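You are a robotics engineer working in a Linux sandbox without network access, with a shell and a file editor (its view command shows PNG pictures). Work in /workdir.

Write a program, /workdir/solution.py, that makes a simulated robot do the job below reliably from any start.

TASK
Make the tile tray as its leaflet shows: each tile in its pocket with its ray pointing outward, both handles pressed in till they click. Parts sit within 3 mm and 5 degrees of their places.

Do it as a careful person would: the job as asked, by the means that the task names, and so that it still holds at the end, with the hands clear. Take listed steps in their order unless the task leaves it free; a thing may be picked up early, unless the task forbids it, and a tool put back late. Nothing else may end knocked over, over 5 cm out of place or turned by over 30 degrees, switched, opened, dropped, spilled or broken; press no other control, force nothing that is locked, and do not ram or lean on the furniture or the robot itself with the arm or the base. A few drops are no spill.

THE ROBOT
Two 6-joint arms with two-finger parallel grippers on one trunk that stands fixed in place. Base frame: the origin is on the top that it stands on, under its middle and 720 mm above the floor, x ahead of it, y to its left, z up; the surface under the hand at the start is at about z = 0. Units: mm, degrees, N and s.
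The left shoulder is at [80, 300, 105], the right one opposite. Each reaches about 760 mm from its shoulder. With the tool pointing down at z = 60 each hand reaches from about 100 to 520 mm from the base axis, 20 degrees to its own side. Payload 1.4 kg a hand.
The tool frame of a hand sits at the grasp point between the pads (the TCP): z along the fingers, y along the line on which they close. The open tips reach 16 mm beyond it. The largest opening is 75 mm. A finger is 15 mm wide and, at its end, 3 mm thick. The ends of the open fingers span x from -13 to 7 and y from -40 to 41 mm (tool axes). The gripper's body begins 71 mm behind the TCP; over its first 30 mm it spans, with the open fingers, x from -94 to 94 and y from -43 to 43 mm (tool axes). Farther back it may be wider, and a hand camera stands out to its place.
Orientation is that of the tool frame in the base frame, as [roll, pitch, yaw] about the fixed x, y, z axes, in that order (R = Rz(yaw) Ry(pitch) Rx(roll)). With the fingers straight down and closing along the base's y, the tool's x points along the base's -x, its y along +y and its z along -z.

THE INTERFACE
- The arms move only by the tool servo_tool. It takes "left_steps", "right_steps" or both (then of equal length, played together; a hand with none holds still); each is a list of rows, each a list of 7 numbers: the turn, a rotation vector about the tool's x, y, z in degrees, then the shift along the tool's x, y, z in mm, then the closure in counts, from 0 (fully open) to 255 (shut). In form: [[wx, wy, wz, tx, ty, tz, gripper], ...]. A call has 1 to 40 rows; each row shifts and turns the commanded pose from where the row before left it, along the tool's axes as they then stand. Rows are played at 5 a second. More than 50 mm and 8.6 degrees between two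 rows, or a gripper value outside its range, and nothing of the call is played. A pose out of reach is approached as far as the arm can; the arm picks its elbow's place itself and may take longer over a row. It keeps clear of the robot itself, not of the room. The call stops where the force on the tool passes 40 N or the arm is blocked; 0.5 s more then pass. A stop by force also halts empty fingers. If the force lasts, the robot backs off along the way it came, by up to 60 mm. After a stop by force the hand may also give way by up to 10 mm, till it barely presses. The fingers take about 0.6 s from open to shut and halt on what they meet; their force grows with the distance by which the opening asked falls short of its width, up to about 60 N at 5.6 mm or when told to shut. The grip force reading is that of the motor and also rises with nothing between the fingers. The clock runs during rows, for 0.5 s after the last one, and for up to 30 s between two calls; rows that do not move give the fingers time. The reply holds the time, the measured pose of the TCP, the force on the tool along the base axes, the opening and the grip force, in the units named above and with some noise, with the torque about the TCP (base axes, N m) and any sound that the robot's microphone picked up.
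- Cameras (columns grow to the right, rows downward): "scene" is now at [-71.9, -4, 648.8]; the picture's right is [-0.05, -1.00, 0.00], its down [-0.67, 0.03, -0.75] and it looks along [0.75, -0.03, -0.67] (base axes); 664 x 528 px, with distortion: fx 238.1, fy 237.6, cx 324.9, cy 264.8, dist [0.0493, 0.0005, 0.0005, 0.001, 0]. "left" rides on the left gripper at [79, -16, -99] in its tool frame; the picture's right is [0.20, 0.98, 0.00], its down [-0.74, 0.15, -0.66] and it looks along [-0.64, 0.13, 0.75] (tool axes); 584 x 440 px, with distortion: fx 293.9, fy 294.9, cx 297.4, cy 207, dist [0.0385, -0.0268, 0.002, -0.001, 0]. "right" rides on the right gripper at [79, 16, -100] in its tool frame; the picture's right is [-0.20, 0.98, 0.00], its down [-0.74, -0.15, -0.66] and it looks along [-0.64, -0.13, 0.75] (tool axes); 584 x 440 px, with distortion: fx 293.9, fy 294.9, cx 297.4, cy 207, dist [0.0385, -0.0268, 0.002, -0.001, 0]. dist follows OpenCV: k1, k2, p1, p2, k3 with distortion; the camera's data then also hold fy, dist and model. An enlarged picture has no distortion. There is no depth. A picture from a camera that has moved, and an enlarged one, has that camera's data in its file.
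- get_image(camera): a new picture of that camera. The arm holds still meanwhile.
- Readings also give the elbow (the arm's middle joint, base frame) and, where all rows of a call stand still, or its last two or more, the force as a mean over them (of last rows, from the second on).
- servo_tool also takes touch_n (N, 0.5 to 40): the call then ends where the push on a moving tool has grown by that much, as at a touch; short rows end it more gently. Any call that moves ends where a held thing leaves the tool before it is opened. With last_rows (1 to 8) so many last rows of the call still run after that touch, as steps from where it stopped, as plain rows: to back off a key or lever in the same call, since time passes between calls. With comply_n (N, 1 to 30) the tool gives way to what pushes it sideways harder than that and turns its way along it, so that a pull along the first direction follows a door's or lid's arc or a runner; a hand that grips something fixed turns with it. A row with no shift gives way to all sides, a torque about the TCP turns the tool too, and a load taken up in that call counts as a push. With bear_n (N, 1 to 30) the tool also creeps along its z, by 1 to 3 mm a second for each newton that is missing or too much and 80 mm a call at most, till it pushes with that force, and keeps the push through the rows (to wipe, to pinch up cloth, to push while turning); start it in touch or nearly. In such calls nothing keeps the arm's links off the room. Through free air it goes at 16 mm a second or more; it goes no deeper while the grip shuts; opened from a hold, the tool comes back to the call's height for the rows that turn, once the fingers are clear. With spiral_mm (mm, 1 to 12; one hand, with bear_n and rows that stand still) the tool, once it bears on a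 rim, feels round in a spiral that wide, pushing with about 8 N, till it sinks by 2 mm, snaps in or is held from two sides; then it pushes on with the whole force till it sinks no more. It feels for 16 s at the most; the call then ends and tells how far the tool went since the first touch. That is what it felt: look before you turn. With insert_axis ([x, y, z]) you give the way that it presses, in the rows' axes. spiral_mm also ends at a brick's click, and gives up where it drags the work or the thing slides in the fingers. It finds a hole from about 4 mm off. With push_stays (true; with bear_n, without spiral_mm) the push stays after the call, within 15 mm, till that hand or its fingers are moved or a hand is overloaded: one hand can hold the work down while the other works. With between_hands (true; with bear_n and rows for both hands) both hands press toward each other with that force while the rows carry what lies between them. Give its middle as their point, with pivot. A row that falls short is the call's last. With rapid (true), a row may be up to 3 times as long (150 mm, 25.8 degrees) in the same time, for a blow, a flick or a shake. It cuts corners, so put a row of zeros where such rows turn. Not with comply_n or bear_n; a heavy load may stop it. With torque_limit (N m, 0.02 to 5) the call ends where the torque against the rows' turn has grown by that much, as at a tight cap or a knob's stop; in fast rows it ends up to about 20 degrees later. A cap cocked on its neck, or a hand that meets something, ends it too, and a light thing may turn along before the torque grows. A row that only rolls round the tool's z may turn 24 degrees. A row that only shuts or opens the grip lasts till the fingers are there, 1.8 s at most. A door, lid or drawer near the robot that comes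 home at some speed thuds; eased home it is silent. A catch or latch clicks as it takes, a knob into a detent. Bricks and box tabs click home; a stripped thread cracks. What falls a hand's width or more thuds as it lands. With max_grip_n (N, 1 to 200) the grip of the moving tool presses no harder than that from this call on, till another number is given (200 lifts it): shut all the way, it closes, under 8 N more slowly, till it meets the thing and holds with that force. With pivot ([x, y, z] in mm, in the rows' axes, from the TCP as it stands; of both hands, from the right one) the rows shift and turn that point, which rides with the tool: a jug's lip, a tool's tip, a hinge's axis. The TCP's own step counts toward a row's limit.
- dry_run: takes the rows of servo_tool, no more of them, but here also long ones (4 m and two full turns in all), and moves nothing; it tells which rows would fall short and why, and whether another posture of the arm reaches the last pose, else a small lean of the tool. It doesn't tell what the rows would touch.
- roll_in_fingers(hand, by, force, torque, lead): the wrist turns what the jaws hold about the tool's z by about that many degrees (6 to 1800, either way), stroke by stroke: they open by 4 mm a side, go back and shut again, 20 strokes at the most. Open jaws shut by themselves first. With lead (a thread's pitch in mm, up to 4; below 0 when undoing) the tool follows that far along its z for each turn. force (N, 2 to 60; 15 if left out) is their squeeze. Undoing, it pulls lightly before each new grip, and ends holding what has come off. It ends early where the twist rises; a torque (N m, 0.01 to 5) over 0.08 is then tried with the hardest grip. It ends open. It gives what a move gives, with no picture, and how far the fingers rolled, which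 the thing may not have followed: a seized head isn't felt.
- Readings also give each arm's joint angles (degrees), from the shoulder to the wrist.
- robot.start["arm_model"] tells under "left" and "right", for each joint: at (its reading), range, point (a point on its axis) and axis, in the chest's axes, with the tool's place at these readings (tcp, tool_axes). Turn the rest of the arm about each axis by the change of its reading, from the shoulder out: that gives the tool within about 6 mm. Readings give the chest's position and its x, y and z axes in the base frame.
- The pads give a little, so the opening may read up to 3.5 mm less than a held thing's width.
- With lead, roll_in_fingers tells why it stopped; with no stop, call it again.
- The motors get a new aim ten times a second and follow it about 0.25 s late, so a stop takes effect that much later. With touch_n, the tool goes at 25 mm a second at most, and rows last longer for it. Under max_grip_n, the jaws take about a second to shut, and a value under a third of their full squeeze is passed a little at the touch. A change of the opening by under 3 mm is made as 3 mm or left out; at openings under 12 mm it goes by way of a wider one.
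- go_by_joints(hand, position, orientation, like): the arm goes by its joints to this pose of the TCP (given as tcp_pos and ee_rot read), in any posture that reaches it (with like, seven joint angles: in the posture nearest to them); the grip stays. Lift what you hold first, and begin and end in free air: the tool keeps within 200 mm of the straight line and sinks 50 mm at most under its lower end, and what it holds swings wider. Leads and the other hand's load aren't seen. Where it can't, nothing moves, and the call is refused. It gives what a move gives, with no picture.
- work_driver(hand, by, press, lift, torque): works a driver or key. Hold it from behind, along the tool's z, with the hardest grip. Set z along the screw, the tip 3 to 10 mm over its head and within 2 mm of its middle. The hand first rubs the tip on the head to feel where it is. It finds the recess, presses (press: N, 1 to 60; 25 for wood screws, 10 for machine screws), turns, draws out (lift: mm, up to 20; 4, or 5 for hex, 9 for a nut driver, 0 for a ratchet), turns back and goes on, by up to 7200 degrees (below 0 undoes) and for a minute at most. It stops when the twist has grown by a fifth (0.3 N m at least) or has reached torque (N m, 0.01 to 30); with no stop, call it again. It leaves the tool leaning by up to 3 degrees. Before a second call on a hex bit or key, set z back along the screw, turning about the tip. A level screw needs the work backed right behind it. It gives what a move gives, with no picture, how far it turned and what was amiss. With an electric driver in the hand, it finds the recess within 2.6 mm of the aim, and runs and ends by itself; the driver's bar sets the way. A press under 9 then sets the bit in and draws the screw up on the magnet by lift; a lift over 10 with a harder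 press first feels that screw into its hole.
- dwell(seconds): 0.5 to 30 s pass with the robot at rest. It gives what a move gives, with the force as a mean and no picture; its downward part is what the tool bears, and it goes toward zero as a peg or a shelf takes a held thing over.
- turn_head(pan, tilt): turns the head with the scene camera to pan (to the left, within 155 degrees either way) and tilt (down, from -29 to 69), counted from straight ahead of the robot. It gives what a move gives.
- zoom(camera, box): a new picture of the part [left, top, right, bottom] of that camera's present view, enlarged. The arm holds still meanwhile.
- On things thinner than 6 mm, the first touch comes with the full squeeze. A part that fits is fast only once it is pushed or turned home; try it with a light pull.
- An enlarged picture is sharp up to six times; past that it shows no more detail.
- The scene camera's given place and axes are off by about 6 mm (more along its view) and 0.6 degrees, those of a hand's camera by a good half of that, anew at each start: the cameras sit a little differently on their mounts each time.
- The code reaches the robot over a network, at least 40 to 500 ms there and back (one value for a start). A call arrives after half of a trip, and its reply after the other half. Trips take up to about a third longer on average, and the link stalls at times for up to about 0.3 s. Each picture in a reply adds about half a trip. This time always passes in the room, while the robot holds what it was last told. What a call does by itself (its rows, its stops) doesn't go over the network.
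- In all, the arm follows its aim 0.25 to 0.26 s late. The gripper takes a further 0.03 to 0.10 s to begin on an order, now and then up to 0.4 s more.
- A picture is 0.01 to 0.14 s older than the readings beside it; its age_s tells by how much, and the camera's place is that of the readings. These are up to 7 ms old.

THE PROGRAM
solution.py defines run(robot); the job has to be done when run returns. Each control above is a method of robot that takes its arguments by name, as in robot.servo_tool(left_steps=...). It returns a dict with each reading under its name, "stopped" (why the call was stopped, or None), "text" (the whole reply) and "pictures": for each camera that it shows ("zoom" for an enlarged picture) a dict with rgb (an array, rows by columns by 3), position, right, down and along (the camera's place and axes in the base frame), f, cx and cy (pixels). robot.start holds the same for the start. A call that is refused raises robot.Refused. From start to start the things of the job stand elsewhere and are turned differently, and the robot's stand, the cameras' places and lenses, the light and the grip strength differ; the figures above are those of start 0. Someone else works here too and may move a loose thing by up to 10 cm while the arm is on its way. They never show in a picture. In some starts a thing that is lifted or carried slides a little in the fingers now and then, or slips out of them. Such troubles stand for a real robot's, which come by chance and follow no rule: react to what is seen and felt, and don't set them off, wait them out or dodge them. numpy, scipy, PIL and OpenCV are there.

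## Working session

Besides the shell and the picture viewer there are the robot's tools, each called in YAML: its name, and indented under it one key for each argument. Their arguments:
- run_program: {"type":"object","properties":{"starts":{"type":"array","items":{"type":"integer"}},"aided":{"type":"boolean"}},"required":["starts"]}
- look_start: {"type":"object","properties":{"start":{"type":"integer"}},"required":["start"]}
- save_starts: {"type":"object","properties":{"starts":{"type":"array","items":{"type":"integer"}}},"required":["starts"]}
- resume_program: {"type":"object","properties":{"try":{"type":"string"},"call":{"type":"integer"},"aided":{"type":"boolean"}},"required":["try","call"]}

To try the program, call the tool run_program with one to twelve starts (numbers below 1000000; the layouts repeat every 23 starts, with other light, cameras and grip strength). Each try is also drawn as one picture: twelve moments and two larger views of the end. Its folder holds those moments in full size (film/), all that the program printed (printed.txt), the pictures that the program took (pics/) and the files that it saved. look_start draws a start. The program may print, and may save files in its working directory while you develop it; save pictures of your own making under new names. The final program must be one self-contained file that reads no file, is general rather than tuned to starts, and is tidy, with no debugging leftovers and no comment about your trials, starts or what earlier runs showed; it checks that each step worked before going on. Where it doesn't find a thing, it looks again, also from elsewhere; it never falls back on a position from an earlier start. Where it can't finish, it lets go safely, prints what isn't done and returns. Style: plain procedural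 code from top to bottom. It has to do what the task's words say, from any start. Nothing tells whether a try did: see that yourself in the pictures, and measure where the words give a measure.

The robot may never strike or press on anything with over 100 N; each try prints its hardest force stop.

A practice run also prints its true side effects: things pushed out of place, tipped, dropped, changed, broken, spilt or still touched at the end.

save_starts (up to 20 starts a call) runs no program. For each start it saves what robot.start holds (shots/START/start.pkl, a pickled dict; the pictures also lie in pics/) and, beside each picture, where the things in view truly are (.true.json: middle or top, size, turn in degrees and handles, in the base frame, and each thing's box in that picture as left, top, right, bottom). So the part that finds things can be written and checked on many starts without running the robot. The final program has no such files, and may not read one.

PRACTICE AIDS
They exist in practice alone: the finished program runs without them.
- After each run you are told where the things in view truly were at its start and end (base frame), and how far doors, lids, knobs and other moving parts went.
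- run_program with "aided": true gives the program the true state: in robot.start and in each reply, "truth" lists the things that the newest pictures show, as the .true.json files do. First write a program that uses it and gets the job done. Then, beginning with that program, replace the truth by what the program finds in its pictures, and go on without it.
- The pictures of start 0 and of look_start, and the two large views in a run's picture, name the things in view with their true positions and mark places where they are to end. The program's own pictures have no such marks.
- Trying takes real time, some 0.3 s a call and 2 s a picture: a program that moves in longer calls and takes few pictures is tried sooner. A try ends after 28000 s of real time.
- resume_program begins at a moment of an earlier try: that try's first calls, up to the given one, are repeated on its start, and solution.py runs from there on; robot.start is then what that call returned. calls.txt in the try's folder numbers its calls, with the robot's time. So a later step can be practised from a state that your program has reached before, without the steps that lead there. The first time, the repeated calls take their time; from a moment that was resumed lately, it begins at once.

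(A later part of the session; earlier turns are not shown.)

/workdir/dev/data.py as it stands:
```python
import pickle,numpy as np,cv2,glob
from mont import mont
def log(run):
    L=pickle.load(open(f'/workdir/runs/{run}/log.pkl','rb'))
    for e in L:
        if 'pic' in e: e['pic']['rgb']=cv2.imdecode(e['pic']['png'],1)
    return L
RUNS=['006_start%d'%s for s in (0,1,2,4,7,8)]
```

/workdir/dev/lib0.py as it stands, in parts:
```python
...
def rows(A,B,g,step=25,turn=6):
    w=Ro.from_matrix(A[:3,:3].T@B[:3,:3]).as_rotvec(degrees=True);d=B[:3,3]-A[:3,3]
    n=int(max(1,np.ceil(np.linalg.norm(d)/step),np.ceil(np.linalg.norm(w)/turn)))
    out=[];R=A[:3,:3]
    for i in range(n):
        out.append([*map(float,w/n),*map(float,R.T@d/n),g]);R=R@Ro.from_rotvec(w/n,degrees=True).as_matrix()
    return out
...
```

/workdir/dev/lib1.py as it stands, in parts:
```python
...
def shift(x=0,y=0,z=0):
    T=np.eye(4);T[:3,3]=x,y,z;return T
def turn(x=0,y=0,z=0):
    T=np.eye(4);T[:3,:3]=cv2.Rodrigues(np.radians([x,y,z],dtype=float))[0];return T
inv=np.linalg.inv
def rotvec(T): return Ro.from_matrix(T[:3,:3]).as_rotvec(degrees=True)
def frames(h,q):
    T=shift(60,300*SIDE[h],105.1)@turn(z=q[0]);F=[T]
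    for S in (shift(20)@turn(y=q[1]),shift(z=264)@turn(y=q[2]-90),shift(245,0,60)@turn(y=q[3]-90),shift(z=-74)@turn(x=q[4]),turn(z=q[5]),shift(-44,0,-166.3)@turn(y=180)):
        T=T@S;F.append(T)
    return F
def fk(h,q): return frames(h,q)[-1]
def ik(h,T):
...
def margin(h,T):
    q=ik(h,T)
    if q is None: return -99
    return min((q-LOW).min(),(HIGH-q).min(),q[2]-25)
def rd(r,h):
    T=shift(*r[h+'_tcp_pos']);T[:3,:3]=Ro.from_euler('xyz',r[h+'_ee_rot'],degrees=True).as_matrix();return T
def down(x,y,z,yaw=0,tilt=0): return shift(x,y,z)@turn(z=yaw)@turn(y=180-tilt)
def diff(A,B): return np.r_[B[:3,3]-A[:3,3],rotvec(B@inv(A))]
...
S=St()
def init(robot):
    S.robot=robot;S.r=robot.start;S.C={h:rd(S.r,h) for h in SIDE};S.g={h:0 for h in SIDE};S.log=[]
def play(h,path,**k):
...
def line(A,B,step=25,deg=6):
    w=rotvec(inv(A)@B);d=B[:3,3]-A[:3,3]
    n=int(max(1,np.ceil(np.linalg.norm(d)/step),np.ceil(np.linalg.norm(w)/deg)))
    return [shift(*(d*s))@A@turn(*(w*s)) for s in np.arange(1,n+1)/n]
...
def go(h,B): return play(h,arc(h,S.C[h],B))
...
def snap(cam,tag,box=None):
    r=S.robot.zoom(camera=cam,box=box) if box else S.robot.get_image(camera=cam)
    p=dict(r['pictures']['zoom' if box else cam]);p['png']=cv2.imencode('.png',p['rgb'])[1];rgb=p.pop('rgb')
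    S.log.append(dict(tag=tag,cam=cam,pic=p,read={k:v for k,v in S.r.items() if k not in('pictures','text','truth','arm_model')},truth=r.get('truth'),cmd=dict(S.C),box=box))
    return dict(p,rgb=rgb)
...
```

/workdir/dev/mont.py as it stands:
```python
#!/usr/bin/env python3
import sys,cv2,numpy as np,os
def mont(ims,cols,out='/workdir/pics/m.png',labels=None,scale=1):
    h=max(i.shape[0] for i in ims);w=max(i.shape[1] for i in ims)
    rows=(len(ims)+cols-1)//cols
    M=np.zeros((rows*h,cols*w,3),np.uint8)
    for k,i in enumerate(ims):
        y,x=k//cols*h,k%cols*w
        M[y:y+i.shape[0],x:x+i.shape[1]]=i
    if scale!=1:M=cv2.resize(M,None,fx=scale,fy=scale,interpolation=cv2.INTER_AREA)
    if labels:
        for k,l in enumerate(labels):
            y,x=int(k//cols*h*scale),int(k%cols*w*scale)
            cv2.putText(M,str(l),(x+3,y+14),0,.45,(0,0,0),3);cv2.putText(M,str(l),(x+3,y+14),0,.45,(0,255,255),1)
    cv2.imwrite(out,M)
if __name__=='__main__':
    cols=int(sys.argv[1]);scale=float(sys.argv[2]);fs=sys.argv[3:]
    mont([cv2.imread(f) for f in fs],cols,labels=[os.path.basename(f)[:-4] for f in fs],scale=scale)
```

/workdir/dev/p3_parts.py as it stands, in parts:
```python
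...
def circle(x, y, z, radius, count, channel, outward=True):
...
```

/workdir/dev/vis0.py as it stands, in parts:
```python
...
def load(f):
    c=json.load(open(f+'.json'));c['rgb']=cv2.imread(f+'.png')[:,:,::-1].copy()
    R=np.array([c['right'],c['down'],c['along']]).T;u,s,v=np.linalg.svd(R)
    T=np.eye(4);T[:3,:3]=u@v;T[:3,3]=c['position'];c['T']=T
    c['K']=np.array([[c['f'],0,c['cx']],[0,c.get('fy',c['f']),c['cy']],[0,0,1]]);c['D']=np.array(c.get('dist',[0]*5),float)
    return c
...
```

View /workdir/runs/007_start1/pics/000_scene.png

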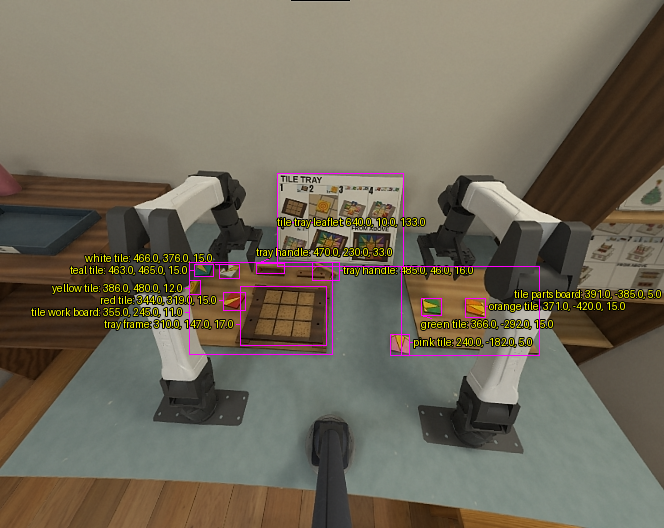

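```bash
cd /workdir/dev; python3 - <<'E'
from data import *
ims=[];lab=[]
for r in RUNS[:2]:
    for e in log(r):
        if e['tag'].startswith('zoom'):
            ims.append(e['pic']['rgb'][:,:,::-1]);lab.append(r+e['tag']);print(e['pic']['rgb'].shape,e['pic']['f'],e['pic']['position'],e['pic']['along'])
mont(ims,3,labels=lab,scale=.8)
E
```

```text
(524, 664, 3) 911.7 [-97.9  56.1 640.9] [ 0.5057  0.4568 -0.7318]
(524, 664, 3) 911.7 [-85.   16.  631.3] [ 0.5762  0.1231 -0.808 ]
(524, 664, 3) 911.7 [-90.4 -36.9 633.9] [ 0.5442 -0.2889 -0.7877]
(524, 664, 3) 914.6 [-97.8  56.1 641.1] [ 0.5073  0.4573 -0.7304]
(524, 664, 3) 914.6 [-85.1  15.9 631.1] [ 0.5745  0.1224 -0.8093]
(524, 664, 3) 914.6 [-90.5 -36.8 633.8] [ 0.543  -0.2877 -0.7889]
```

View /workdir/pics/m.png

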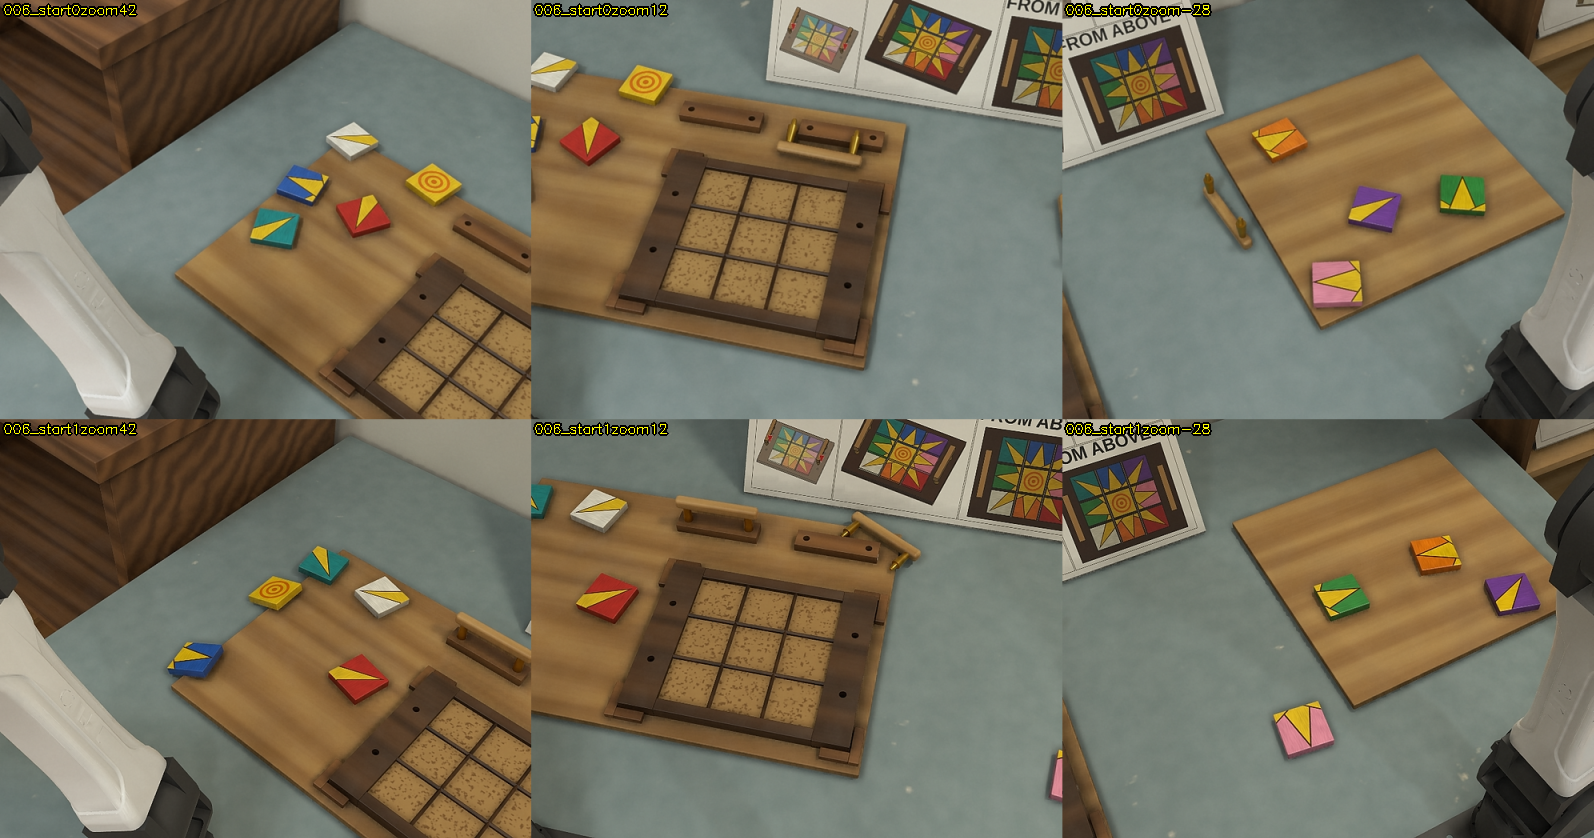

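```bash
cd /workdir/dev; python3 - <<'E'
import pickle
for s in range(12):
    st=pickle.load(open(f'../shots/{s}/start.pkl','rb'))
    import json
    T=json.load(open(f'../shots/{s}/pics/000_scene.true.json'))['things']
    tr=[t['centre'] for t in T if t['name']=='tray frame']
    print(s,tr,[(t['centre'],t['yaw'],t['tilt']) for t in T if 'handle' in t['name']],[t['centre'][:2]+[t['yaw']] for t in T if 'leaflet' in t['name']])
E
cat > e4.py <<'E'
def run(robot):
    init(robot);h='left';out=[]
    for P in (down(330,180,60,0),down(230,300,60,-90)):
        go(h,P);q0=ik(h,P)
        for a in list(np.arange(0,1.21,.08))+list(np.arange(1.2,-1.21,-.08))+list(np.arange(-1.2,0.3,.08)):
            play(h,[fk(h,q0+a)]);r=S.r
            out.append(np.r_[a,ik(h,rd(r,h))-q0,r['left_wrist_force'],r['time']])
    np.save('fr.npy',out);print(S.r['text'])
E
cat lib1.py e4.py > ../solution.py
```

```text
0 [[310.0, 147.0, 17.0]] [([450.0, 109.0, 23.0], 178.0, 111), ([395.0, -163.0, 21.0], 96.0, 180)] [[644.0, -14.0, -91.0]]
1 [[310.0, 147.0, 17.0]] [([470.0, 230.0, 33.0], 0.0, 0), ([485.0, 46.0, 16.0], -27.0, 90)] [[640.0, 10.0, -90.0]]
2 [[310.0, 147.0, 17.0]] [([470.0, 230.0, 33.0], 0.0, 0), ([379.0, -174.0, 13.0], 90.0, 86)] [[640.0, 10.0, -90.0]]
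3 [[260.0, 197.0, 17.0]] [([353.0, 44.0, 6.0], 91.0, 90), ([422.0, 185.0, 16.0], -82.0, 90)] [[597.0, 62.0, -90.0]]
4 [[310.0, 247.0, 17.0]] [([452.0, 191.0, 23.0], -125.0, 90), ([399.0, 26.0, 6.0], -148.0, 90)] []
5 [[310.0, 147.0, 17.0]] [([426.0, 139.0, 16.0], 174.0, 90), ([481.0, -91.0, 6.0], 5.0, 90)] [[640.0, 10.0, -90.0]]
6 [[260.0, 297.0, 17.0]] [([415.0, 317.0, 16.0], 86.0, 90), ([378.0, 71.0, 6.0], 179.0, 90)] []
7 [[310.0, 247.0, 17.0]] [([429.0, 203.0, 16.0], 175.0, 90), ([441.0, 19.0, 6.0], -60.0, 90)] [[647.0, 116.0, -90.0]]
8 [[310.0, 247.0, 17.0]] [([401.0, 50.0, 6.0], 129.0, 90), ([501.0, 407.0, 16.0], 66.0, 90)] []
9 [[310.0, 147.0, 17.0]] [([452.0, 189.0, 16.0], -155.0, 90), ([462.0, -55.0, 6.0], 111.0, 90)] [[640.0, 10.0, -90.0]]
10 [[310.0, 197.0, 17.0]] [([460.0, 239.0, 16.0], 38.0, 90), ([467.0, -5.0, 6.0], 57.0, 90)] [[640.0, 60.0, -90.0]]
11 [[310.0, 247.0, 17.0]] [([492.0, 228.0, 16.0], -132.0, 90), ([429.0, 41.0, 6.0], 68.0, 90)] []
```

run_program:
  starts: [1,2]
  aided: true

```text
start 1: the program ran to its end; ended at 125 s after 134 calls; force stops 0; side effects: none; picture: runs/008_start1/film.png
truly, at the start (base frame, mm): teal tile middle [463.0, 465.0, 15.0], turned 99.0 degrees; purple tile middle [281.0, -464.0, 15.0], turned -105.0 degrees; green tile middle [366.0, -292.0, 15.0], turned 86.0 degrees; yellow tile middle [386.0, 480.0, 12.0], turned -178.0 degrees; pink tile middle [240.0, -182.0, 5.0], turned 172.0 degrees; white tile middle [466.0, 376.0, 15.0], turned -106.0 degrees; orange tile middle [371.0, -420.0, 15.0], turned 164.0 degrees; red tile middle [344.0, 319.0, 15.0], turned -14.0 degrees; tray handle middle [470.0, 230.0, 33.0], turned 0.0 degrees; tray handle middle [485.0, 46.0, 16.0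], turned -27.0 degrees; tile work board middle [355.0, 245.0, 11.0], turned -90.0 degrees; tile parts board middle [391.0, -385.0, 5.0], turned -89.0 degrees; tray frame middle [310.0, 147.0, 17.0], turned -90.0 degrees; tile tray leaflet middle [640.0, 10.0, 133.0], turned -90.0 degrees
truly, at the end (base frame, mm): teal tile middle [463.0, 465.0, 15.0], turned 99.0 degrees; blue tile middle [243.0, 473.0, 14.0], turned -161.0 degrees; purple tile middle [281.0, -464.0, 15.0], turned -105.0 degrees; green tile middle [366.0, -292.0, 15.0], turned 86.0 degrees; yellow tile middle [386.0, 480.0, 12.0], turned -178.0 degrees; pink tile middle [240.0, -182.0, 5.0], turned 172.0 degrees; white tile middle [466.0, 376.0, 15.0], turned -106.0 degrees; orange tile middle [371.0, -420.0, 15.0], turned 164.0 degrees; red tile middle [344.0, 319.0, 15.0], turned -14.0 degrees; tray handle middle [470.0, 230.0, 33.0], turned 0.0 degrees; tray handle middle [485.0, 46.0, 16.0], turned -27.0 degrees; tile work board middle [355.0, 245.0, 11.0], turned -90.0 degrees; tile parts board middle [391.0, -385.0, 5.0], turned -89.0 degrees; tray frame middle [310.0, 147.0, 17.0], turned -90.0 degrees; tile tray leaflet middle [640.0, 10.0, 133.0], turned -90.0 degrees
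time: 124.7
left_tcp_pos: [230.8, 300.1, 60.8]
left_ee_rot: [179.8, 0.0, 90.2]
left_wrist_force: [1.1, 0.7, 0.3]
left_torque: [-0.02, -0.02, 0.0]
left_finger_gap: 75.0
left_grasp_force: 0.0
left_joint angles: [14.5, -20.2, 0.0, 135.8, 64.2, 90.1, -75.3]
left_elbow: [-8.9, 317.8, 353.1]
right_tcp_pos: [397.0, -295.5, 124.6]
right_ee_rot: [179.6, -0.9, 179.8]
right_wrist_force: [0.8, -0.4, 0.8]
right_torque: [0.0, -0.02, -0.03]
right_finger_gap: 75.0
right_grasp_force: 0.0
right_joint angles: [0.5, 25.5, 0.0, 73.6, 81.9, 89.6, 0.7]
right_elbow: [193.0, -299.0, 343.2]
left joints allow a turn about the tool's z of: [40.0, -220.0]
chest position: [-0.1, -0.0, 105.1]
chest axes: [[1.0, 0.0, 0.0], [0.0, 1.0, 0.0], [0.0, 0.0, 1.0]]
head pan, tilt: [3.7, 46.1]

start 2: the program ran to its end; ended at 139 s after 134 calls; force stops 0; side effects: none; picture: runs/008_start2/film.png
truly, at the start (base frame, mm): teal tile middle [262.0, 405.0, 15.0], turned 94.0 degrees; blue tile middle [411.0, 438.0, 15.0], turned -58.0 degrees; purple tile middle [457.0, -236.0, 15.0], turned 118.0 degrees; green tile middle [266.0, -403.0, 15.0], turned 178.0 degrees; yellow tile middle [462.0, 339.0, 15.0], turned -84.0 degrees; pink tile middle [269.0, -197.0, 15.0], turned -85.0 degrees; white tile middle [498.0, 452.0, 15.0], turned 74.0 degrees; orange tile middle [366.0, -352.0, 15.0], turned 144.0 degrees; red tile middle [286.0, 480.0, 12.0], turned 91.0 degrees; tray handle middle [470.0, 230.0, 33.0], turned 0.0 degrees; tray handle middle [379.0, -174.0, 13.0], turned 90.0 degrees; tile parts board middle [363.0, -340.0, 5.0], turned -90.0 degrees; tile work board middle [355.0, 245.0, 11.0], turned -90.0 degrees; tray frame middle [310.0, 147.0, 17.0], turned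 -90.0 degrees; tile tray leaflet middle [640.0, 10.0, 133.0], turned -90.0 degrees
truly, at the end (base frame, mm): teal tile middle [262.0, 405.0, 15.0], turned 94.0 degrees; blue tile middle [411.0, 438.0, 15.0], turned -58.0 degrees; purple tile middle [457.0, -236.0, 15.0], turned 118.0 degrees; green tile middle [266.0, -403.0, 15.0], turned 178.0 degrees; yellow tile middle [462.0, 339.0, 15.0], turned -84.0 degrees; pink tile middle [269.0, -197.0, 15.0], turned -85.0 degrees; white tile middle [498.0, 452.0, 15.0], turned 74.0 degrees; orange tile middle [366.0, -352.0, 15.0], turned 144.0 degrees; red tile middle [286.0, 480.0, 12.0], turned 91.0 degrees; tray handle middle [470.0, 230.0, 33.0], turned 0.0 degrees; tray handle middle [379.0, -174.0, 13.0], turned 90.0 degrees; tile parts board middle [363.0, -340.0, 5.0], turned -90.0 degrees; tile work board middle [355.0, 245.0, 11.0], turned -90.0 degrees; tray frame middle [310.0, 147.0, 17.0], turned -90.0 degrees; tile tray leaflet middle [640.0, 10.0, 133.0], turned -90.0 degrees
time: 138.4
left_tcp_pos: [230.8, 299.2, 60.4]
left_ee_rot: [179.9, 0.3, 90.1]
left_wrist_force: [0.5, -0.9, 0.8]
left_torque: [-0.03, 0.0, 0.01]
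left_finger_gap: 75.1
left_grasp_force: 0.0
left_joint angles: [14.4, -20.2, 0.0, 135.8, 64.2, 89.8, -75.5]
left_elbow: [-8.9, 318.2, 353.0]
right_tcp_pos: [397.0, -295.3, 124.6]
right_ee_rot: [179.5, -0.9, 179.9]
right_wrist_force: [-0.1, -0.1, -0.1]
right_torque: [0.02, -0.03, -0.02]
right_finger_gap: 75.1
right_grasp_force: 0.1
right_joint angles: [0.5, 25.4, 0.0, 73.6, 81.8, 89.5, 0.6]
right_elbow: [192.9, -299.0, 342.9]
left joints allow a turn about the tool's z of: [40.0, -220.0]
chest position: [0.1, -0.2, 105.1]
chest axes: [[1.0, 0.0, 0.0], [0.0, 1.0, 0.0], [0.0, 0.0, 1.0]]
head pan, tilt: [2.5, 54.1]
```

```bash
cd /workdir/dev; python3 - <<'E'
import numpy as np,cv2
ims=[]
for s in (1,2):
    a=np.load(f'../runs/008_start{s}/fr.npy')
    for half in np.split(a,2):
        im=np.full((300,6*260,3),255,np.uint8)
        for j in range(6):
            P=np.c_[130+j*260+half[:,0]*100,150-half[:,1+j]*100].astype(np.int32)
            cv2.line(im,(j*260+10,270),(j*260+250,30),(200,200,200));cv2.polylines(im,[P],False,(0,0,255))
            for p in P: cv2.circle(im,tuple(map(int,p)),2,(255,0,0),-1)
        ims.append(im)
        n=len(half);d=half[:,:1]-half[:,1:7]
        print(s,'up',d[11:16].mean(0).round(2),'down',d[30:46].mean(0).round(2),'sd',d[30:46].std(0).round(3))
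cv2.imwrite('../pics/m.png',np.vstack(ims))
E
```

```text
1 up [0.24 0.36 0.38 0.24 0.26 0.23] down [-0.31 -0.64 -0.44 -0.23 -0.39 -0.28] sd [0.064 0.095 0.11  0.105 0.077 0.107]
1 up [0.09 0.17 0.17 0.47 0.27 0.09] down [-0.11 -0.36 -0.31 -0.48 -0.17 -0.14] sd [0.175 0.116 0.142 0.155 0.104 0.183]
2 up [0.2  0.33 0.38 0.11 0.28 0.31] down [-0.19 -0.57 -0.53 -0.11 -0.35 -0.31] sd [0.053 0.123 0.144 0.126 0.049 0.08 ]
2 up [-0.05  0.24  0.24  0.18  0.32  0.25] down [ 0.03 -0.51 -0.16 -0.44 -0.29 -0.2 ] sd [0.189 0.101 0.122 0.079 0.117 0.166]
```

View /workdir/pics/m.png

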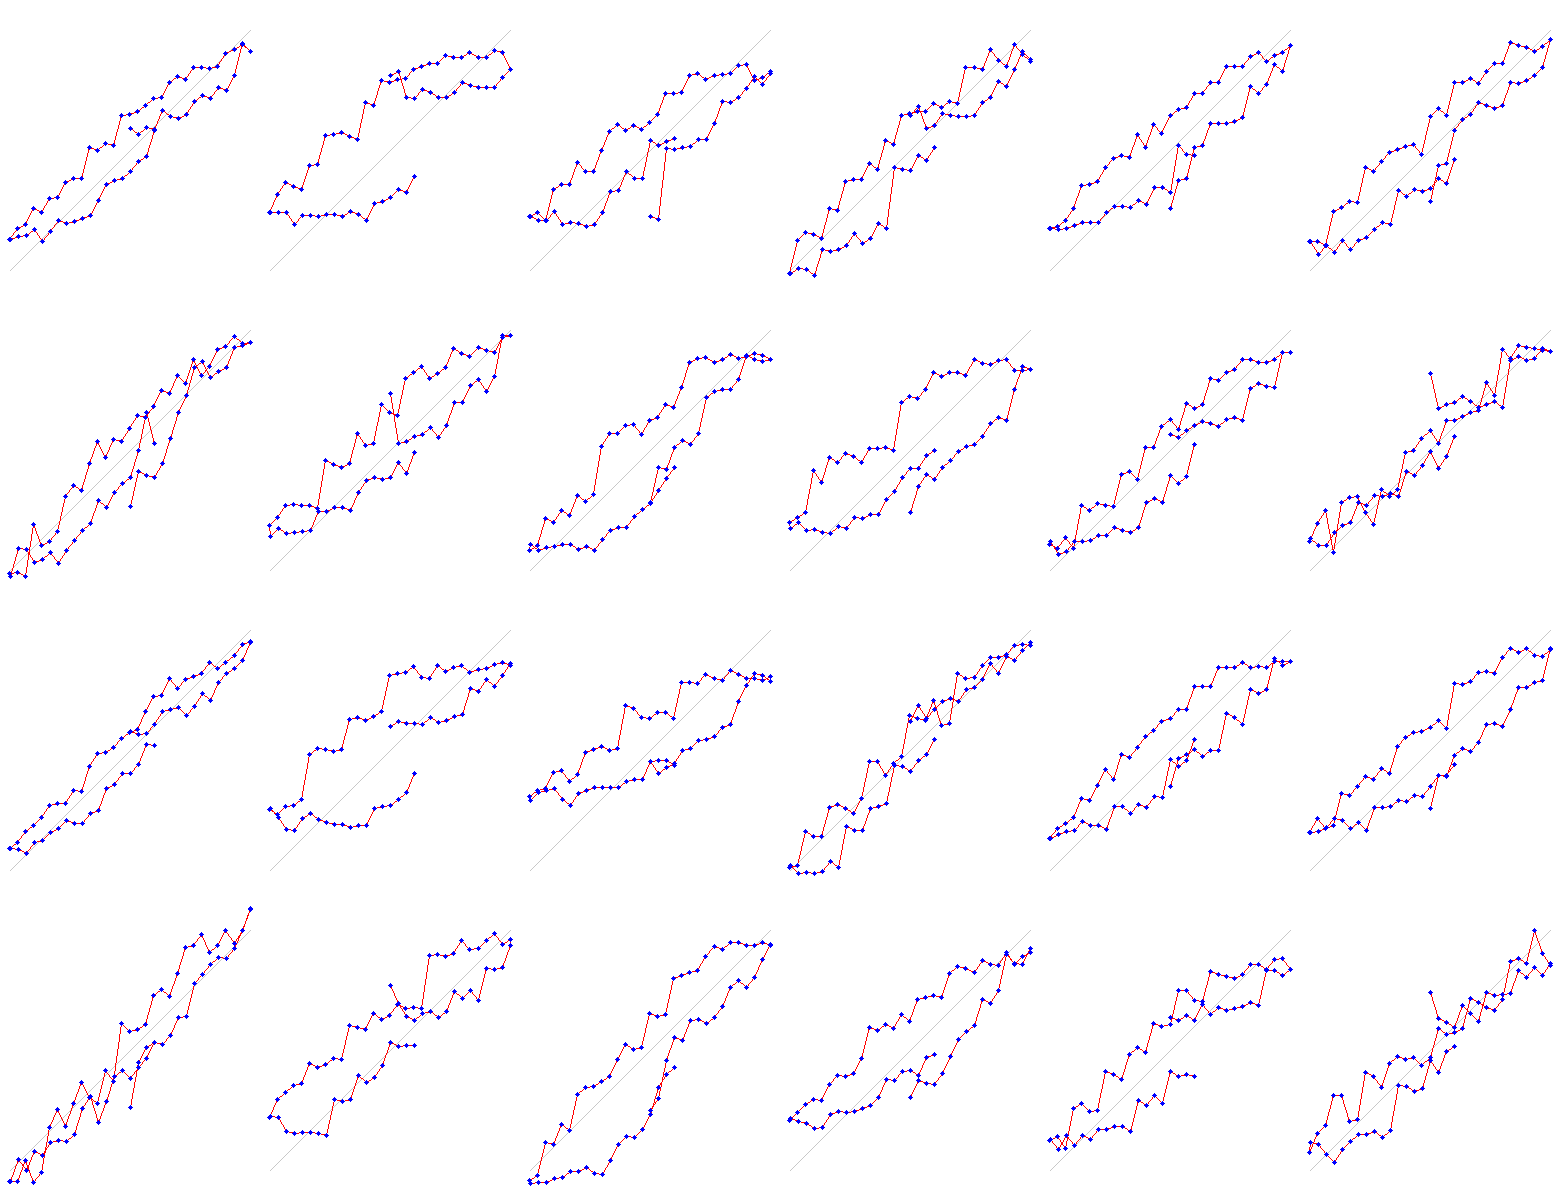

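```bash
cd /workdir/dev; cat > e5.py <<'E'
def run(robot):
    init(robot);h='left';rng=np.random.default_rng(0);res={}
    for n in range(6):
        P=down(rng.uniform(210,360),rng.uniform(100,350),55,rng.choice([0,-90]));q=ik(h,P)
        up=ik(h,shift(z=8)@P)-q
        for mode in ('A','B','C','D'):
            go(h,shift(*rng.uniform(-20,20,2),30)@P);b=np.zeros(6);E=[]
            back={'A':up+[1,0,0,0,-1,1],'B':np.where(abs(up)>.01,np.sign(up)*np.maximum(abs(up),1.3),[1.3,0,0,0,-1.3,1.3]),'C':0,'D':0}[mode]
            last=np.zeros(6)
            for it in range(5):
                if mode in 'AB': play(h,[fk(h,q+b+back*s) for s in (1,1,.5,0,0)])
                elif mode=='C': play(h,[fk(h,q+b+np.array([1,-1,1,1,-1,1])*s) for s in (1,-.8,.64,-.5,.4,-.3,.2,-.1,0)])
                else: play(h,[fk(h,q+b)]*2)
                M=rd(S.r,h);e=q-ik(h,M);E.append(diff(P,M))
                if it<4:
                    if mode=='D':
                        if it==0:last=np.sign(e)
                        act=abs(e)>.1;b+=act*(e*.7+(np.sign(e)!=last)*np.sign(e)*.45);last=np.where(act,np.sign(e),last)
                    else: b+=e*(1 if it==0 else .7)
            P2=shift(z=-6)@P;play(h,[fk(h,ik(h,shift(z=-3)@P)+b),fk(h,ik(h,P2)+b),fk(h,ik(h,P2)+b)]);E.append(diff(P2,rd(S.r,h)))
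            res.setdefault(mode,[]).append(E)
    for m,E in res.items(): print(m,'\n',np.sqrt((np.array(E)**2).mean(0)))
E
cat lib1.py e5.py > ../solution.py
```

```text
(no output)
```

run_program:
  starts: [3,5]
  aided: true

```text
start 3: the program crashed; ended at 53 s after 33 calls; force stops 1, the hardest at 42 N; side effects: none; picture: runs/009_start3/film.png
truly, at the start (base frame, mm): teal tile middle [211.0, 509.0, 15.0], turned 170.0 degrees; blue tile middle [357.0, 497.0, 15.0], turned -17.0 degrees; purple tile middle [279.0, -393.0, 15.0], turned 166.0 degrees; green tile middle [334.0, -303.0, 15.0], turned 21.0 degrees; yellow tile middle [451.0, 446.0, 15.0], turned 149.0 degrees; pink tile middle [431.0, -336.0, 15.0], turned -67.0 degrees; white tile middle [331.0, 408.0, 15.0], turned 163.0 degrees; orange tile middle [400.0, -212.0, 15.0], turned 13.0 degrees; red tile middle [226.0, 377.0, 15.0], turned 12.0 degrees; tray handle middle [353.0, 44.0, 6.0], turned 91.0 degrees; tray handle middle [422.0, 185.0, 16.0], turned -82.0 degrees; tile parts board middle [321.0, -327.0, 5.0], turned -94.0 degrees; tile work board middle [305.0, 295.0, 11.0], turned -90.0 degrees; tray frame middle [260.0, 197.0, 17.0], turned -90.0 degrees; tile tray leaflet middle [597.0, 62.0, 133.0], turned -90.0 degrees
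truly, at the end (base frame, mm): teal tile middle [211.0, 509.0, 15.0], turned 170.0 degrees; blue tile middle [357.0, 497.0, 15.0], turned -17.0 degrees; purple tile middle [279.0, -393.0, 15.0], turned 166.0 degrees; green tile middle [334.0, -303.0, 15.0], turned 21.0 degrees; yellow tile middle [451.0, 446.0, 15.0], turned 149.0 degrees; pink tile middle [431.0, -336.0, 15.0], turned -67.0 degrees; white tile middle [331.0, 408.0, 15.0], turned 163.0 degrees; orange tile middle [400.0, -212.0, 15.0], turned 13.0 degrees; red tile middle [226.0, 377.0, 15.0], turned 12.0 degrees; tray handle middle [353.0, 44.0, 6.0], turned 91.0 degrees; tray handle middle [422.0, 185.0, 16.0], turned -82.0 degrees; tile work board middle [305.0, 295.0, 11.0], turned -90.0 degrees; tile parts board middle [321.0, -327.0, 5.0], turned -94.0 degrees; tray frame middle [260.0, 197.0, 17.0], turned -90.0 degrees; tile tray leaflet middle [597.0, 62.0, 133.0], turned -90.0 degrees
STOP stopped in row 2 (left hand): the force on the tool passed its limit at 42 N (the readings are from after the stop); the commanded pose is now the measured one
Traceback (most recent call last):
  File "solution.py", line 86, in run
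    if mode in 'AB': play(h,[fk(h,q+b+back*s) for s in (1,1,.5,0,0)])
                     ~~~~^^^^^^^^^^^^^^^^^^^^^^^^^^^^^^^^^^^^^^^^^^^^
  File "solution.py", line 46, in play
    S.r=S.robot.servo_tool(**{h+'_steps':rows[i:i+40]},**k)
        ~~~~~~~~~~~~~~~~~~^^^^^^^^^^^^^^^^^^^^^^^^^^^^^^^^^
Refused: row 1 steps farther than a row can; nothing moved

start 5: the program crashed; ended at 63 s after 45 calls; force stops 0; side effects: none; picture: runs/009_start5/film.png
truly, at the start (base frame, mm): teal tile middle [445.0, 334.0, 15.0], turned 2.0 degrees; blue tile middle [348.0, 481.0, 12.0], turned 93.0 degrees; purple tile middle [352.0, -245.0, 15.0], turned 88.0 degrees; green tile middle [433.0, -345.0, 15.0], turned -89.0 degrees; yellow tile middle [464.0, 422.0, 15.0], turned -93.0 degrees; pink tile middle [225.0, -221.0, 15.0], turned 1.0 degrees; white tile middle [523.0, 268.0, 12.0], turned -132.0 degrees; orange tile middle [456.0, -236.0, 15.0], turned -162.0 degrees; red tile middle [299.0, 343.0, 15.0], turned -30.0 degrees; tray handle middle [426.0, 139.0, 16.0], turned 174.0 degrees; tray handle middle [481.0, -91.0, 6.0], turned 5.0 degrees; tile work board middle [355.0, 245.0, 11.0], turned -90.0 degrees; tile parts board middle [337.0, -326.0, 5.0], turned -92.0 degrees; tray frame middle [310.0, 147.0, 17.0], turned -90.0 degrees; tile tray leaflet middle [640.0, 10.0, 133.0], turned -90.0 degrees
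truly, at the end (base frame, mm): teal tile middle [445.0, 334.0, 15.0], turned 2.0 degrees; blue tile middle [348.0, 481.0, 12.0], turned 93.0 degrees; purple tile middle [352.0, -245.0, 15.0], turned 88.0 degrees; green tile middle [433.0, -345.0, 15.0], turned -89.0 degrees; yellow tile middle [464.0, 422.0, 15.0], turned -93.0 degrees; pink tile middle [225.0, -221.0, 15.0], turned 1.0 degrees; white tile middle [523.0, 268.0, 12.0], turned -132.0 degrees; orange tile middle [456.0, -236.0, 15.0], turned -162.0 degrees; red tile middle [299.0, 343.0, 15.0], turned -30.0 degrees; tray handle middle [426.0, 139.0, 16.0], turned 174.0 degrees; tray handle middle [481.0, -91.0, 6.0], turned 5.0 degrees; tile parts board middle [337.0, -326.0, 5.0], turned -92.0 degrees; tile work board middle [355.0, 245.0, 11.0], turned -90.0 degrees; tray frame middle [310.0, 147.0, 17.0], turned -90.0 degrees; tile tray leaflet middle [640.0, 10.0, 133.0], turned -90.0 degrees
Traceback (most recent call last):
  File "solution.py", line 87, in run
    elif mode=='C': play(h,[fk(h,q+b+np.array([1,-1,1,1,-1,1])*s) for s in (1,-.8,.64,-.5,.4,-.3,.2,-.1,0)])
                    ~~~~^^^^^^^^^^^^^^^^^^^^^^^^^^^^^^^^^^^^^^^^^^^^^^^^^^^^^^^^^^^^^^^^^^^^^^^^^^^^^^^^^^^^
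  File "solution.py", line 46, in play
    S.r=S.robot.servo_tool(**{h+'_steps':rows[i:i+40]},**k)
        ~~~~~~~~~~~~~~~~~~^^^^^^^^^^^^^^^^^^^^^^^^^^^^^^^^^
Refused: row 1 steps farther than a row can; nothing moved
```

```bash
cd /workdir/runs; ls 009_start3; tail -12 009_start3/calls.txt | cut -c1-330; tail -8 009_start5/calls.txt | cut -c1-330; cd ../dev; python3 - <<'E'
from lib1 import *
rng=np.random.default_rng(0)
for n in range(4):
    P=down(rng.uniform(210,360),rng.uniform(100,350),55,rng.choice([0,-90]));print(P[:3,3],ik('left',P))
    for m in range(4): rng.uniform(-20,20,2)
E
```

```text
calls.txt
film
film.png
pics
printed.txt
solution.py
21 38.1 s servo_tool
22 39.3 s servo_tool
23 40.4 s servo_tool
24 41.5 s servo_tool
25 42.7 s servo_tool
26 43.9 s servo_tool
27 45.1 s servo_tool
28 46.4 s servo_tool
29 48.4 s servo_tool
30 49.9 s servo_tool
31 51.6 s servo_tool
32 52.7 s servo_tool
37 52.7 s servo_tool
38 53.9 s servo_tool
39 55.2 s servo_tool
40 56.6 s servo_tool
41 58.0 s servo_tool
42 59.1 s servo_tool
43 60.3 s servo_tool
44 62.6 s servo_tool
[305.54 167.45  55.  ] [-24.6   12.14 107.24  60.62   0.    24.6 ]
[210.41 314.35  55.  ] [  4.22 -15.12 133.74  61.39  -0.    -4.22]
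[228.64 267.66  55.  ] [-24.36 -17.53 135.41  62.12  -0.   -65.64]
[230.26 280.37  55.  ] [-20.49 -18.36 135.96  62.39  -0.   -69.51]
```

```bash
cd /workdir/dev; cat > t_ho.py <<'E'
from lib1 import *
def tool(z,x,p):
    T=shift(*p);T[:3,:3]=np.array([x,np.cross(z,x),z],float).T;return T
BODY=np.array([[x,y,z,1] for x in(-94,100) for y in(-43,43) for z in(-71,-120)]+[[-44,0,-200,1]]).T
def pts(h,T):
    F=frames(h,ik(h,T));P=np.array([f[:3,3] for f in F[1:5]])
    return np.concatenate([np.linspace(a,b,5) for a,b in zip(P,P[1:])])
rng=np.random.default_rng(0)
Rs=Ro.random(6000,random_state=0).as_matrix()
for name,zR in (('flat',[0,1,0]),('invert',[0,0,1])):
  for xr in (1,-1):
    for xl in (1,-1):
        if name=='invert' and xr==-1: continue
        best=[]
        for R in Rs:
            H=shift(rng.uniform(280,420),rng.uniform(-60,100),rng.uniform(90,150));H[:3,:3]=R
            TR=H@tool(zR,[xr,0,0],-11*np.array(zR));TL=H@tool([0,0,-1],[xl,0,0],[0,0,11])
            m=margin('right',TR)
            if m<5:continue
            m=min(m,margin('left',TL),margin('left',TL@shift(z=-40)))
            if m<5:continue
            low=min((TR@BODY)[2].min(),(TL@BODY)[2].min())
            a,b=pts('right',TR),pts('left',TL);d=np.linalg.norm(a[:,None]-b,axis=2).min()
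            if low>60 and d>170:best.append((m,H[:3,3],TR[:3,2],TL[:3,2],ik('right',TR),ik('left',TL),d,rotvec(H)))
        best.sort(key=lambda b:-b[0]);print(name,xr,xl,len(best))
        for b in best[:2]:print('   ',round(b[0]),*[np.round(x,1 if i in(1,2) else 0) for i,x in enumerate(b[1:])])
E
python3 t_ho.py
```

```text
flat 1 1 1
    7 [308.  54. 128.] [-0.4  0.6 -0.7] [ 0.9  0.3 -0.3] [  33.   28.   86.   68.   49. -111.] [-75.  26. 105.  60.  72. -33.] 189.0 [-16. -73.  54.]
flat 1 -1 15
    22 [326. -24. 129.] [ 0.8  0.  -0.6] [-0.2 -0.9 -0.4] [ 72.   5. 124.  24. -51.  96.] [-29.  17. 102.  30. -63. -18.] 253.0 [-67. -23. -59.]
    21 [314. -39. 102.] [ 0.7  0.5 -0.5] [-0.2 -0.6 -0.8] [ 62. -16. 151. -10. -20.  97.] [-39.  27.  80.  57. -35.  -1.] 266.0 [-39.  -4. -44.]
flat -1 1 28
    27 [304. -30.  97.] [-0.2  0.7 -0.7] [ 0.7 -0.4 -0.6] [30. 15. 99. 52. 43. 15.] [-73.   3. 134.  -3.  33. -91.] 266.0 [-40. -39.  28.]
    24 [310.  79. 120.] [-0.4  0.8 -0.4] [ 0.7 -0.  -0.7] [37. 31. 83. 43. 64. 13.] [-68.  -5. 127.  37.  40. -86.] 243.0 [-14. -43.  33.]
flat -1 -1 94
    52 [328. -58.  91.] [ 0.2  0.6 -0.8] [ 0.2 -0.8 -0.6] [ 27.   1. 118.  31.  25. -29.] [-37.  12. 118.   2. -33.  44.] 251.0 [-54. -15.  -7.]
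    48 [389. -48. 130.] [ 0.2  0.8 -0.6] [ 0.6 -0.6 -0.5] [ 21.   5. 111.  22.  40.  -3.] [-44.   4. 119.  -2.   2.  42.] 251.0 [-39. -44.  -0.]
invert 1 1 4
    6 [399. -42. 136.] [ 0.1  1.  -0.1] [-0.1 -1.   0.1] [ 12.  23. 126. -46.  72. -68.] [-23.  41. 111. -74. -72.  91.] 355.0 [ -5. 124. 115.]
    6 [367.  68. 146.] [-0.3  0.9 -0. ] [ 0.3 -0.9  0. ] [ 30.  21. 124. -43.  79.  85.] [-20.   2. 163. -79. -50. -70.] 355.0 [-94.  -2.  28.]
invert 1 -1 0
```

```bash
cd /workdir/dev
rm NOTES_add; cat > e6.py <<'E'
def tool(z,x,p):
    T=shift(*p);T[:3,:3]=np.array([x,np.cross(z,x),z],float).T;return T
def run(robot):
    init(robot);h='left'
    go(h,down(300,300,100))
    first=True
    for z in (40,70):
      for yaw in (0,45,90):
        for tilt in (0,-15):
          o=[]
          for r in (100,120,140,160,180,200):
            B=down(60+r,300,z,yaw,tilt);rows=[];C=S.C[h]
            for P in line(C,B,30,8):
                D=inv(C)@P;rows.append([*map(float,rotvec(D)),*map(float,D[:3,3]),0]);C=P
            t=robot.dry_run(left_steps=rows)
            if first or (r==140 and yaw==0 and tilt==0):print({k:v for k,v in t.items() if k=='text'});first=False
            o.append('%d:%s'%(r,'x' if 'short' in t['text'] and 'no row' not in t['text'].lower() else 'ok'))
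          print(z,yaw,tilt,o)
    H=shift(340,-30,100)@turn(-48,-20,0)
    TR=H@tool([0,1,0],[-1,0,0],[14,-11,0]);TL=H@tool([0,0,-1],[-1,0,0],[-19,0,11])
    print(ik('right',TR),ik('left',TL))
    S.g['right']=210;S.g['left']=170
    go('right',TR);go('left',TL@shift(z=-50));print(diff(TR,rd(S.r,'right')))
    snap('left','a');snap('right','a')
    for z in (-30,-15,0):
        play('left',line(S.C['left'],TL@shift(z=z),5));print(diff(S.C['left'],rd(S.r,'left')),diff(TR,rd(S.r,'right')),S.r['left_wrist_force'],S.r['text'][:100].split('\n')[0])
    snap('left','a');snap('right','a');S.r=robot.turn_head(pan=-3,tilt=52);snap('scene','a',[250,200,400,320])
E
cat lib1.py e6.py > ../solution.py
```

```text
(no output)
```

run_program:
  starts: [3]
  aided: true

```text
start 3: the program ran to its end; ended at 30 s after 84 calls; force stops 0; side effects: none; picture: runs/010_start3/film.png
truly, at the start (base frame, mm): teal tile middle [211.0, 509.0, 15.0], turned 170.0 degrees; blue tile middle [357.0, 497.0, 15.0], turned -17.0 degrees; purple tile middle [279.0, -393.0, 15.0], turned 166.0 degrees; green tile middle [334.0, -303.0, 15.0], turned 21.0 degrees; yellow tile middle [451.0, 446.0, 15.0], turned 149.0 degrees; pink tile middle [431.0, -336.0, 15.0], turned -67.0 degrees; white tile middle [331.0, 408.0, 15.0], turned 163.0 degrees; orange tile middle [400.0, -212.0, 15.0], turned 13.0 degrees; red tile middle [226.0, 377.0, 15.0], turned 12.0 degrees; tray handle middle [353.0, 44.0, 6.0], turned 91.0 degrees; tray handle middle [422.0, 185.0, 16.0], turned -82.0 degrees; tile parts board middle [321.0, -327.0, 5.0], turned -94.0 degrees; tile work board middle [305.0, 295.0, 11.0], turned -90.0 degrees; tray frame middle [260.0, 197.0,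 17.0], turned -90.0 degrees; tile tray leaflet middle [597.0, 62.0, 133.0], turned -90.0 degrees
truly, at the end (base frame, mm): blue tile middle [357.0, 497.0, 15.0], turned -17.0 degrees; purple tile middle [279.0, -393.0, 15.0], turned 166.0 degrees; green tile middle [334.0, -303.0, 15.0], turned 21.0 degrees; pink tile middle [431.0, -336.0, 15.0], turned -67.0 degrees; white tile middle [331.0, 408.0, 15.0], turned 163.0 degrees; orange tile middle [400.0, -212.0, 15.0], turned 13.0 degrees; red tile middle [226.0, 377.0, 15.0], turned 12.0 degrees; tray handle middle [353.0, 44.0, 6.0], turned 91.0 degrees; tray handle middle [422.0, 185.0, 16.0], turned -82.0 degrees; tray frame middle [260.0, 197.0, 17.0], turned -90.0 degrees; tile tray leaflet middle [597.0, 62.0, 133.0], turned -90.0 degrees; tile parts board middle [321.0, -327.0, 5.0], turned -94.0 degrees; tile work board middle [305.0, 295.0, 11.0], turned -90.0 degrees
{'text': "left hand would fall short: row 5, 6 (row 5: the arm would meet the robot's body; short by 24.0 mm and 0.0 degrees; no clear posture reaches the last pose from here; it does with the tool turned by [0.0, 30.0, 0.0] degrees about the base axes)"}
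{'text': "left hand would fall short: row 4 (row 4: the arm would meet the robot's body; short by 16.0 mm and 0.0 degrees; no clear posture reaches the last pose from here; it does with the tool turned by [-11.0, 11.0, 0.0] degrees about the base axes)"}
40 0 0 ['100:x', '120:x', '140:x', '160:ok', '180:ok', '200:ok']
40 0 -15 ['100:x', '120:x', '140:ok', '160:ok', '180:ok', '200:ok']
40 45 0 ['100:ok', '120:ok', '140:ok', '160:ok', '180:ok', '200:ok']
40 45 -15 ['100:ok', '120:ok', '140:ok', '160:ok', '180:ok', '200:ok']
40 90 0 ['100:x', '120:x', '140:ok', '160:ok', '180:ok', '200:ok']
40 90 -15 ['100:x', '120:x', '140:ok', '160:ok', '180:ok', '200:ok']
{'text': 'every row is in reach'}
70 0 0 ['100:x', '120:x', '140:ok', '160:ok', '180:ok', '200:ok']
70 0 -15 ['100:x', '120:ok', '140:ok', '160:ok', '180:ok', '200:ok']
70 45 0 ['100:ok', '120:ok', '140:ok', '160:ok', '180:ok', '200:ok']
70 45 -15 ['100:ok', '120:ok', '140:ok', '160:ok', '180:ok', '200:ok']
70 90 0 ['100:x', '120:x', '140:ok', '160:ok', '180:ok', '200:ok']
70 90 -15 ['100:x', '120:ok', '140:ok', '160:ok', '180:ok', '200:ok']
[ 27.07   9.82 106.51  33.22  32.46 -21.39] [-38.34   2.82 124.97   3.99 -22.49  48.51]
[ 3.6  -1.01 -2.74 -0.77  0.34 -0.36]
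[ 0.55  1.17  4.52 -0.21 -0.19 -0.21] [ 3.4  -1.01 -2.84 -0.77  0.34 -0.26] [-0.5, 0.6, 1.4] time: 24.9
[-0.9   1.58  1.65  0.02  0.25 -0.22] [ 3.3  -1.01 -2.84 -0.77  0.34 -0.26] [0.5, 0.7, -0.2] time: 26.4
[-2.65  3.99 -0.61  0.18  0.47 -0.26] [ 3.2  -1.01 -2.84 -0.77  0.34 -0.26] [0.0, 0.2, 0.3] time: 27.8
```

```bash
cd /workdir; ls runs/010_start3/pics; python3 dev/mont.py 3 .9 $(ls runs/010_start3/pics/*.png | tail -5)
```

```text
000_left.json
000_left.png
000_right.json
000_right.png
000_scene.json
000_scene.png
080_left.json
080_left.png
081_right.json
081_right.png
086_left.json
086_left.png
087_right.json
087_right.png
089_zoom.json
089_zoom.png
```

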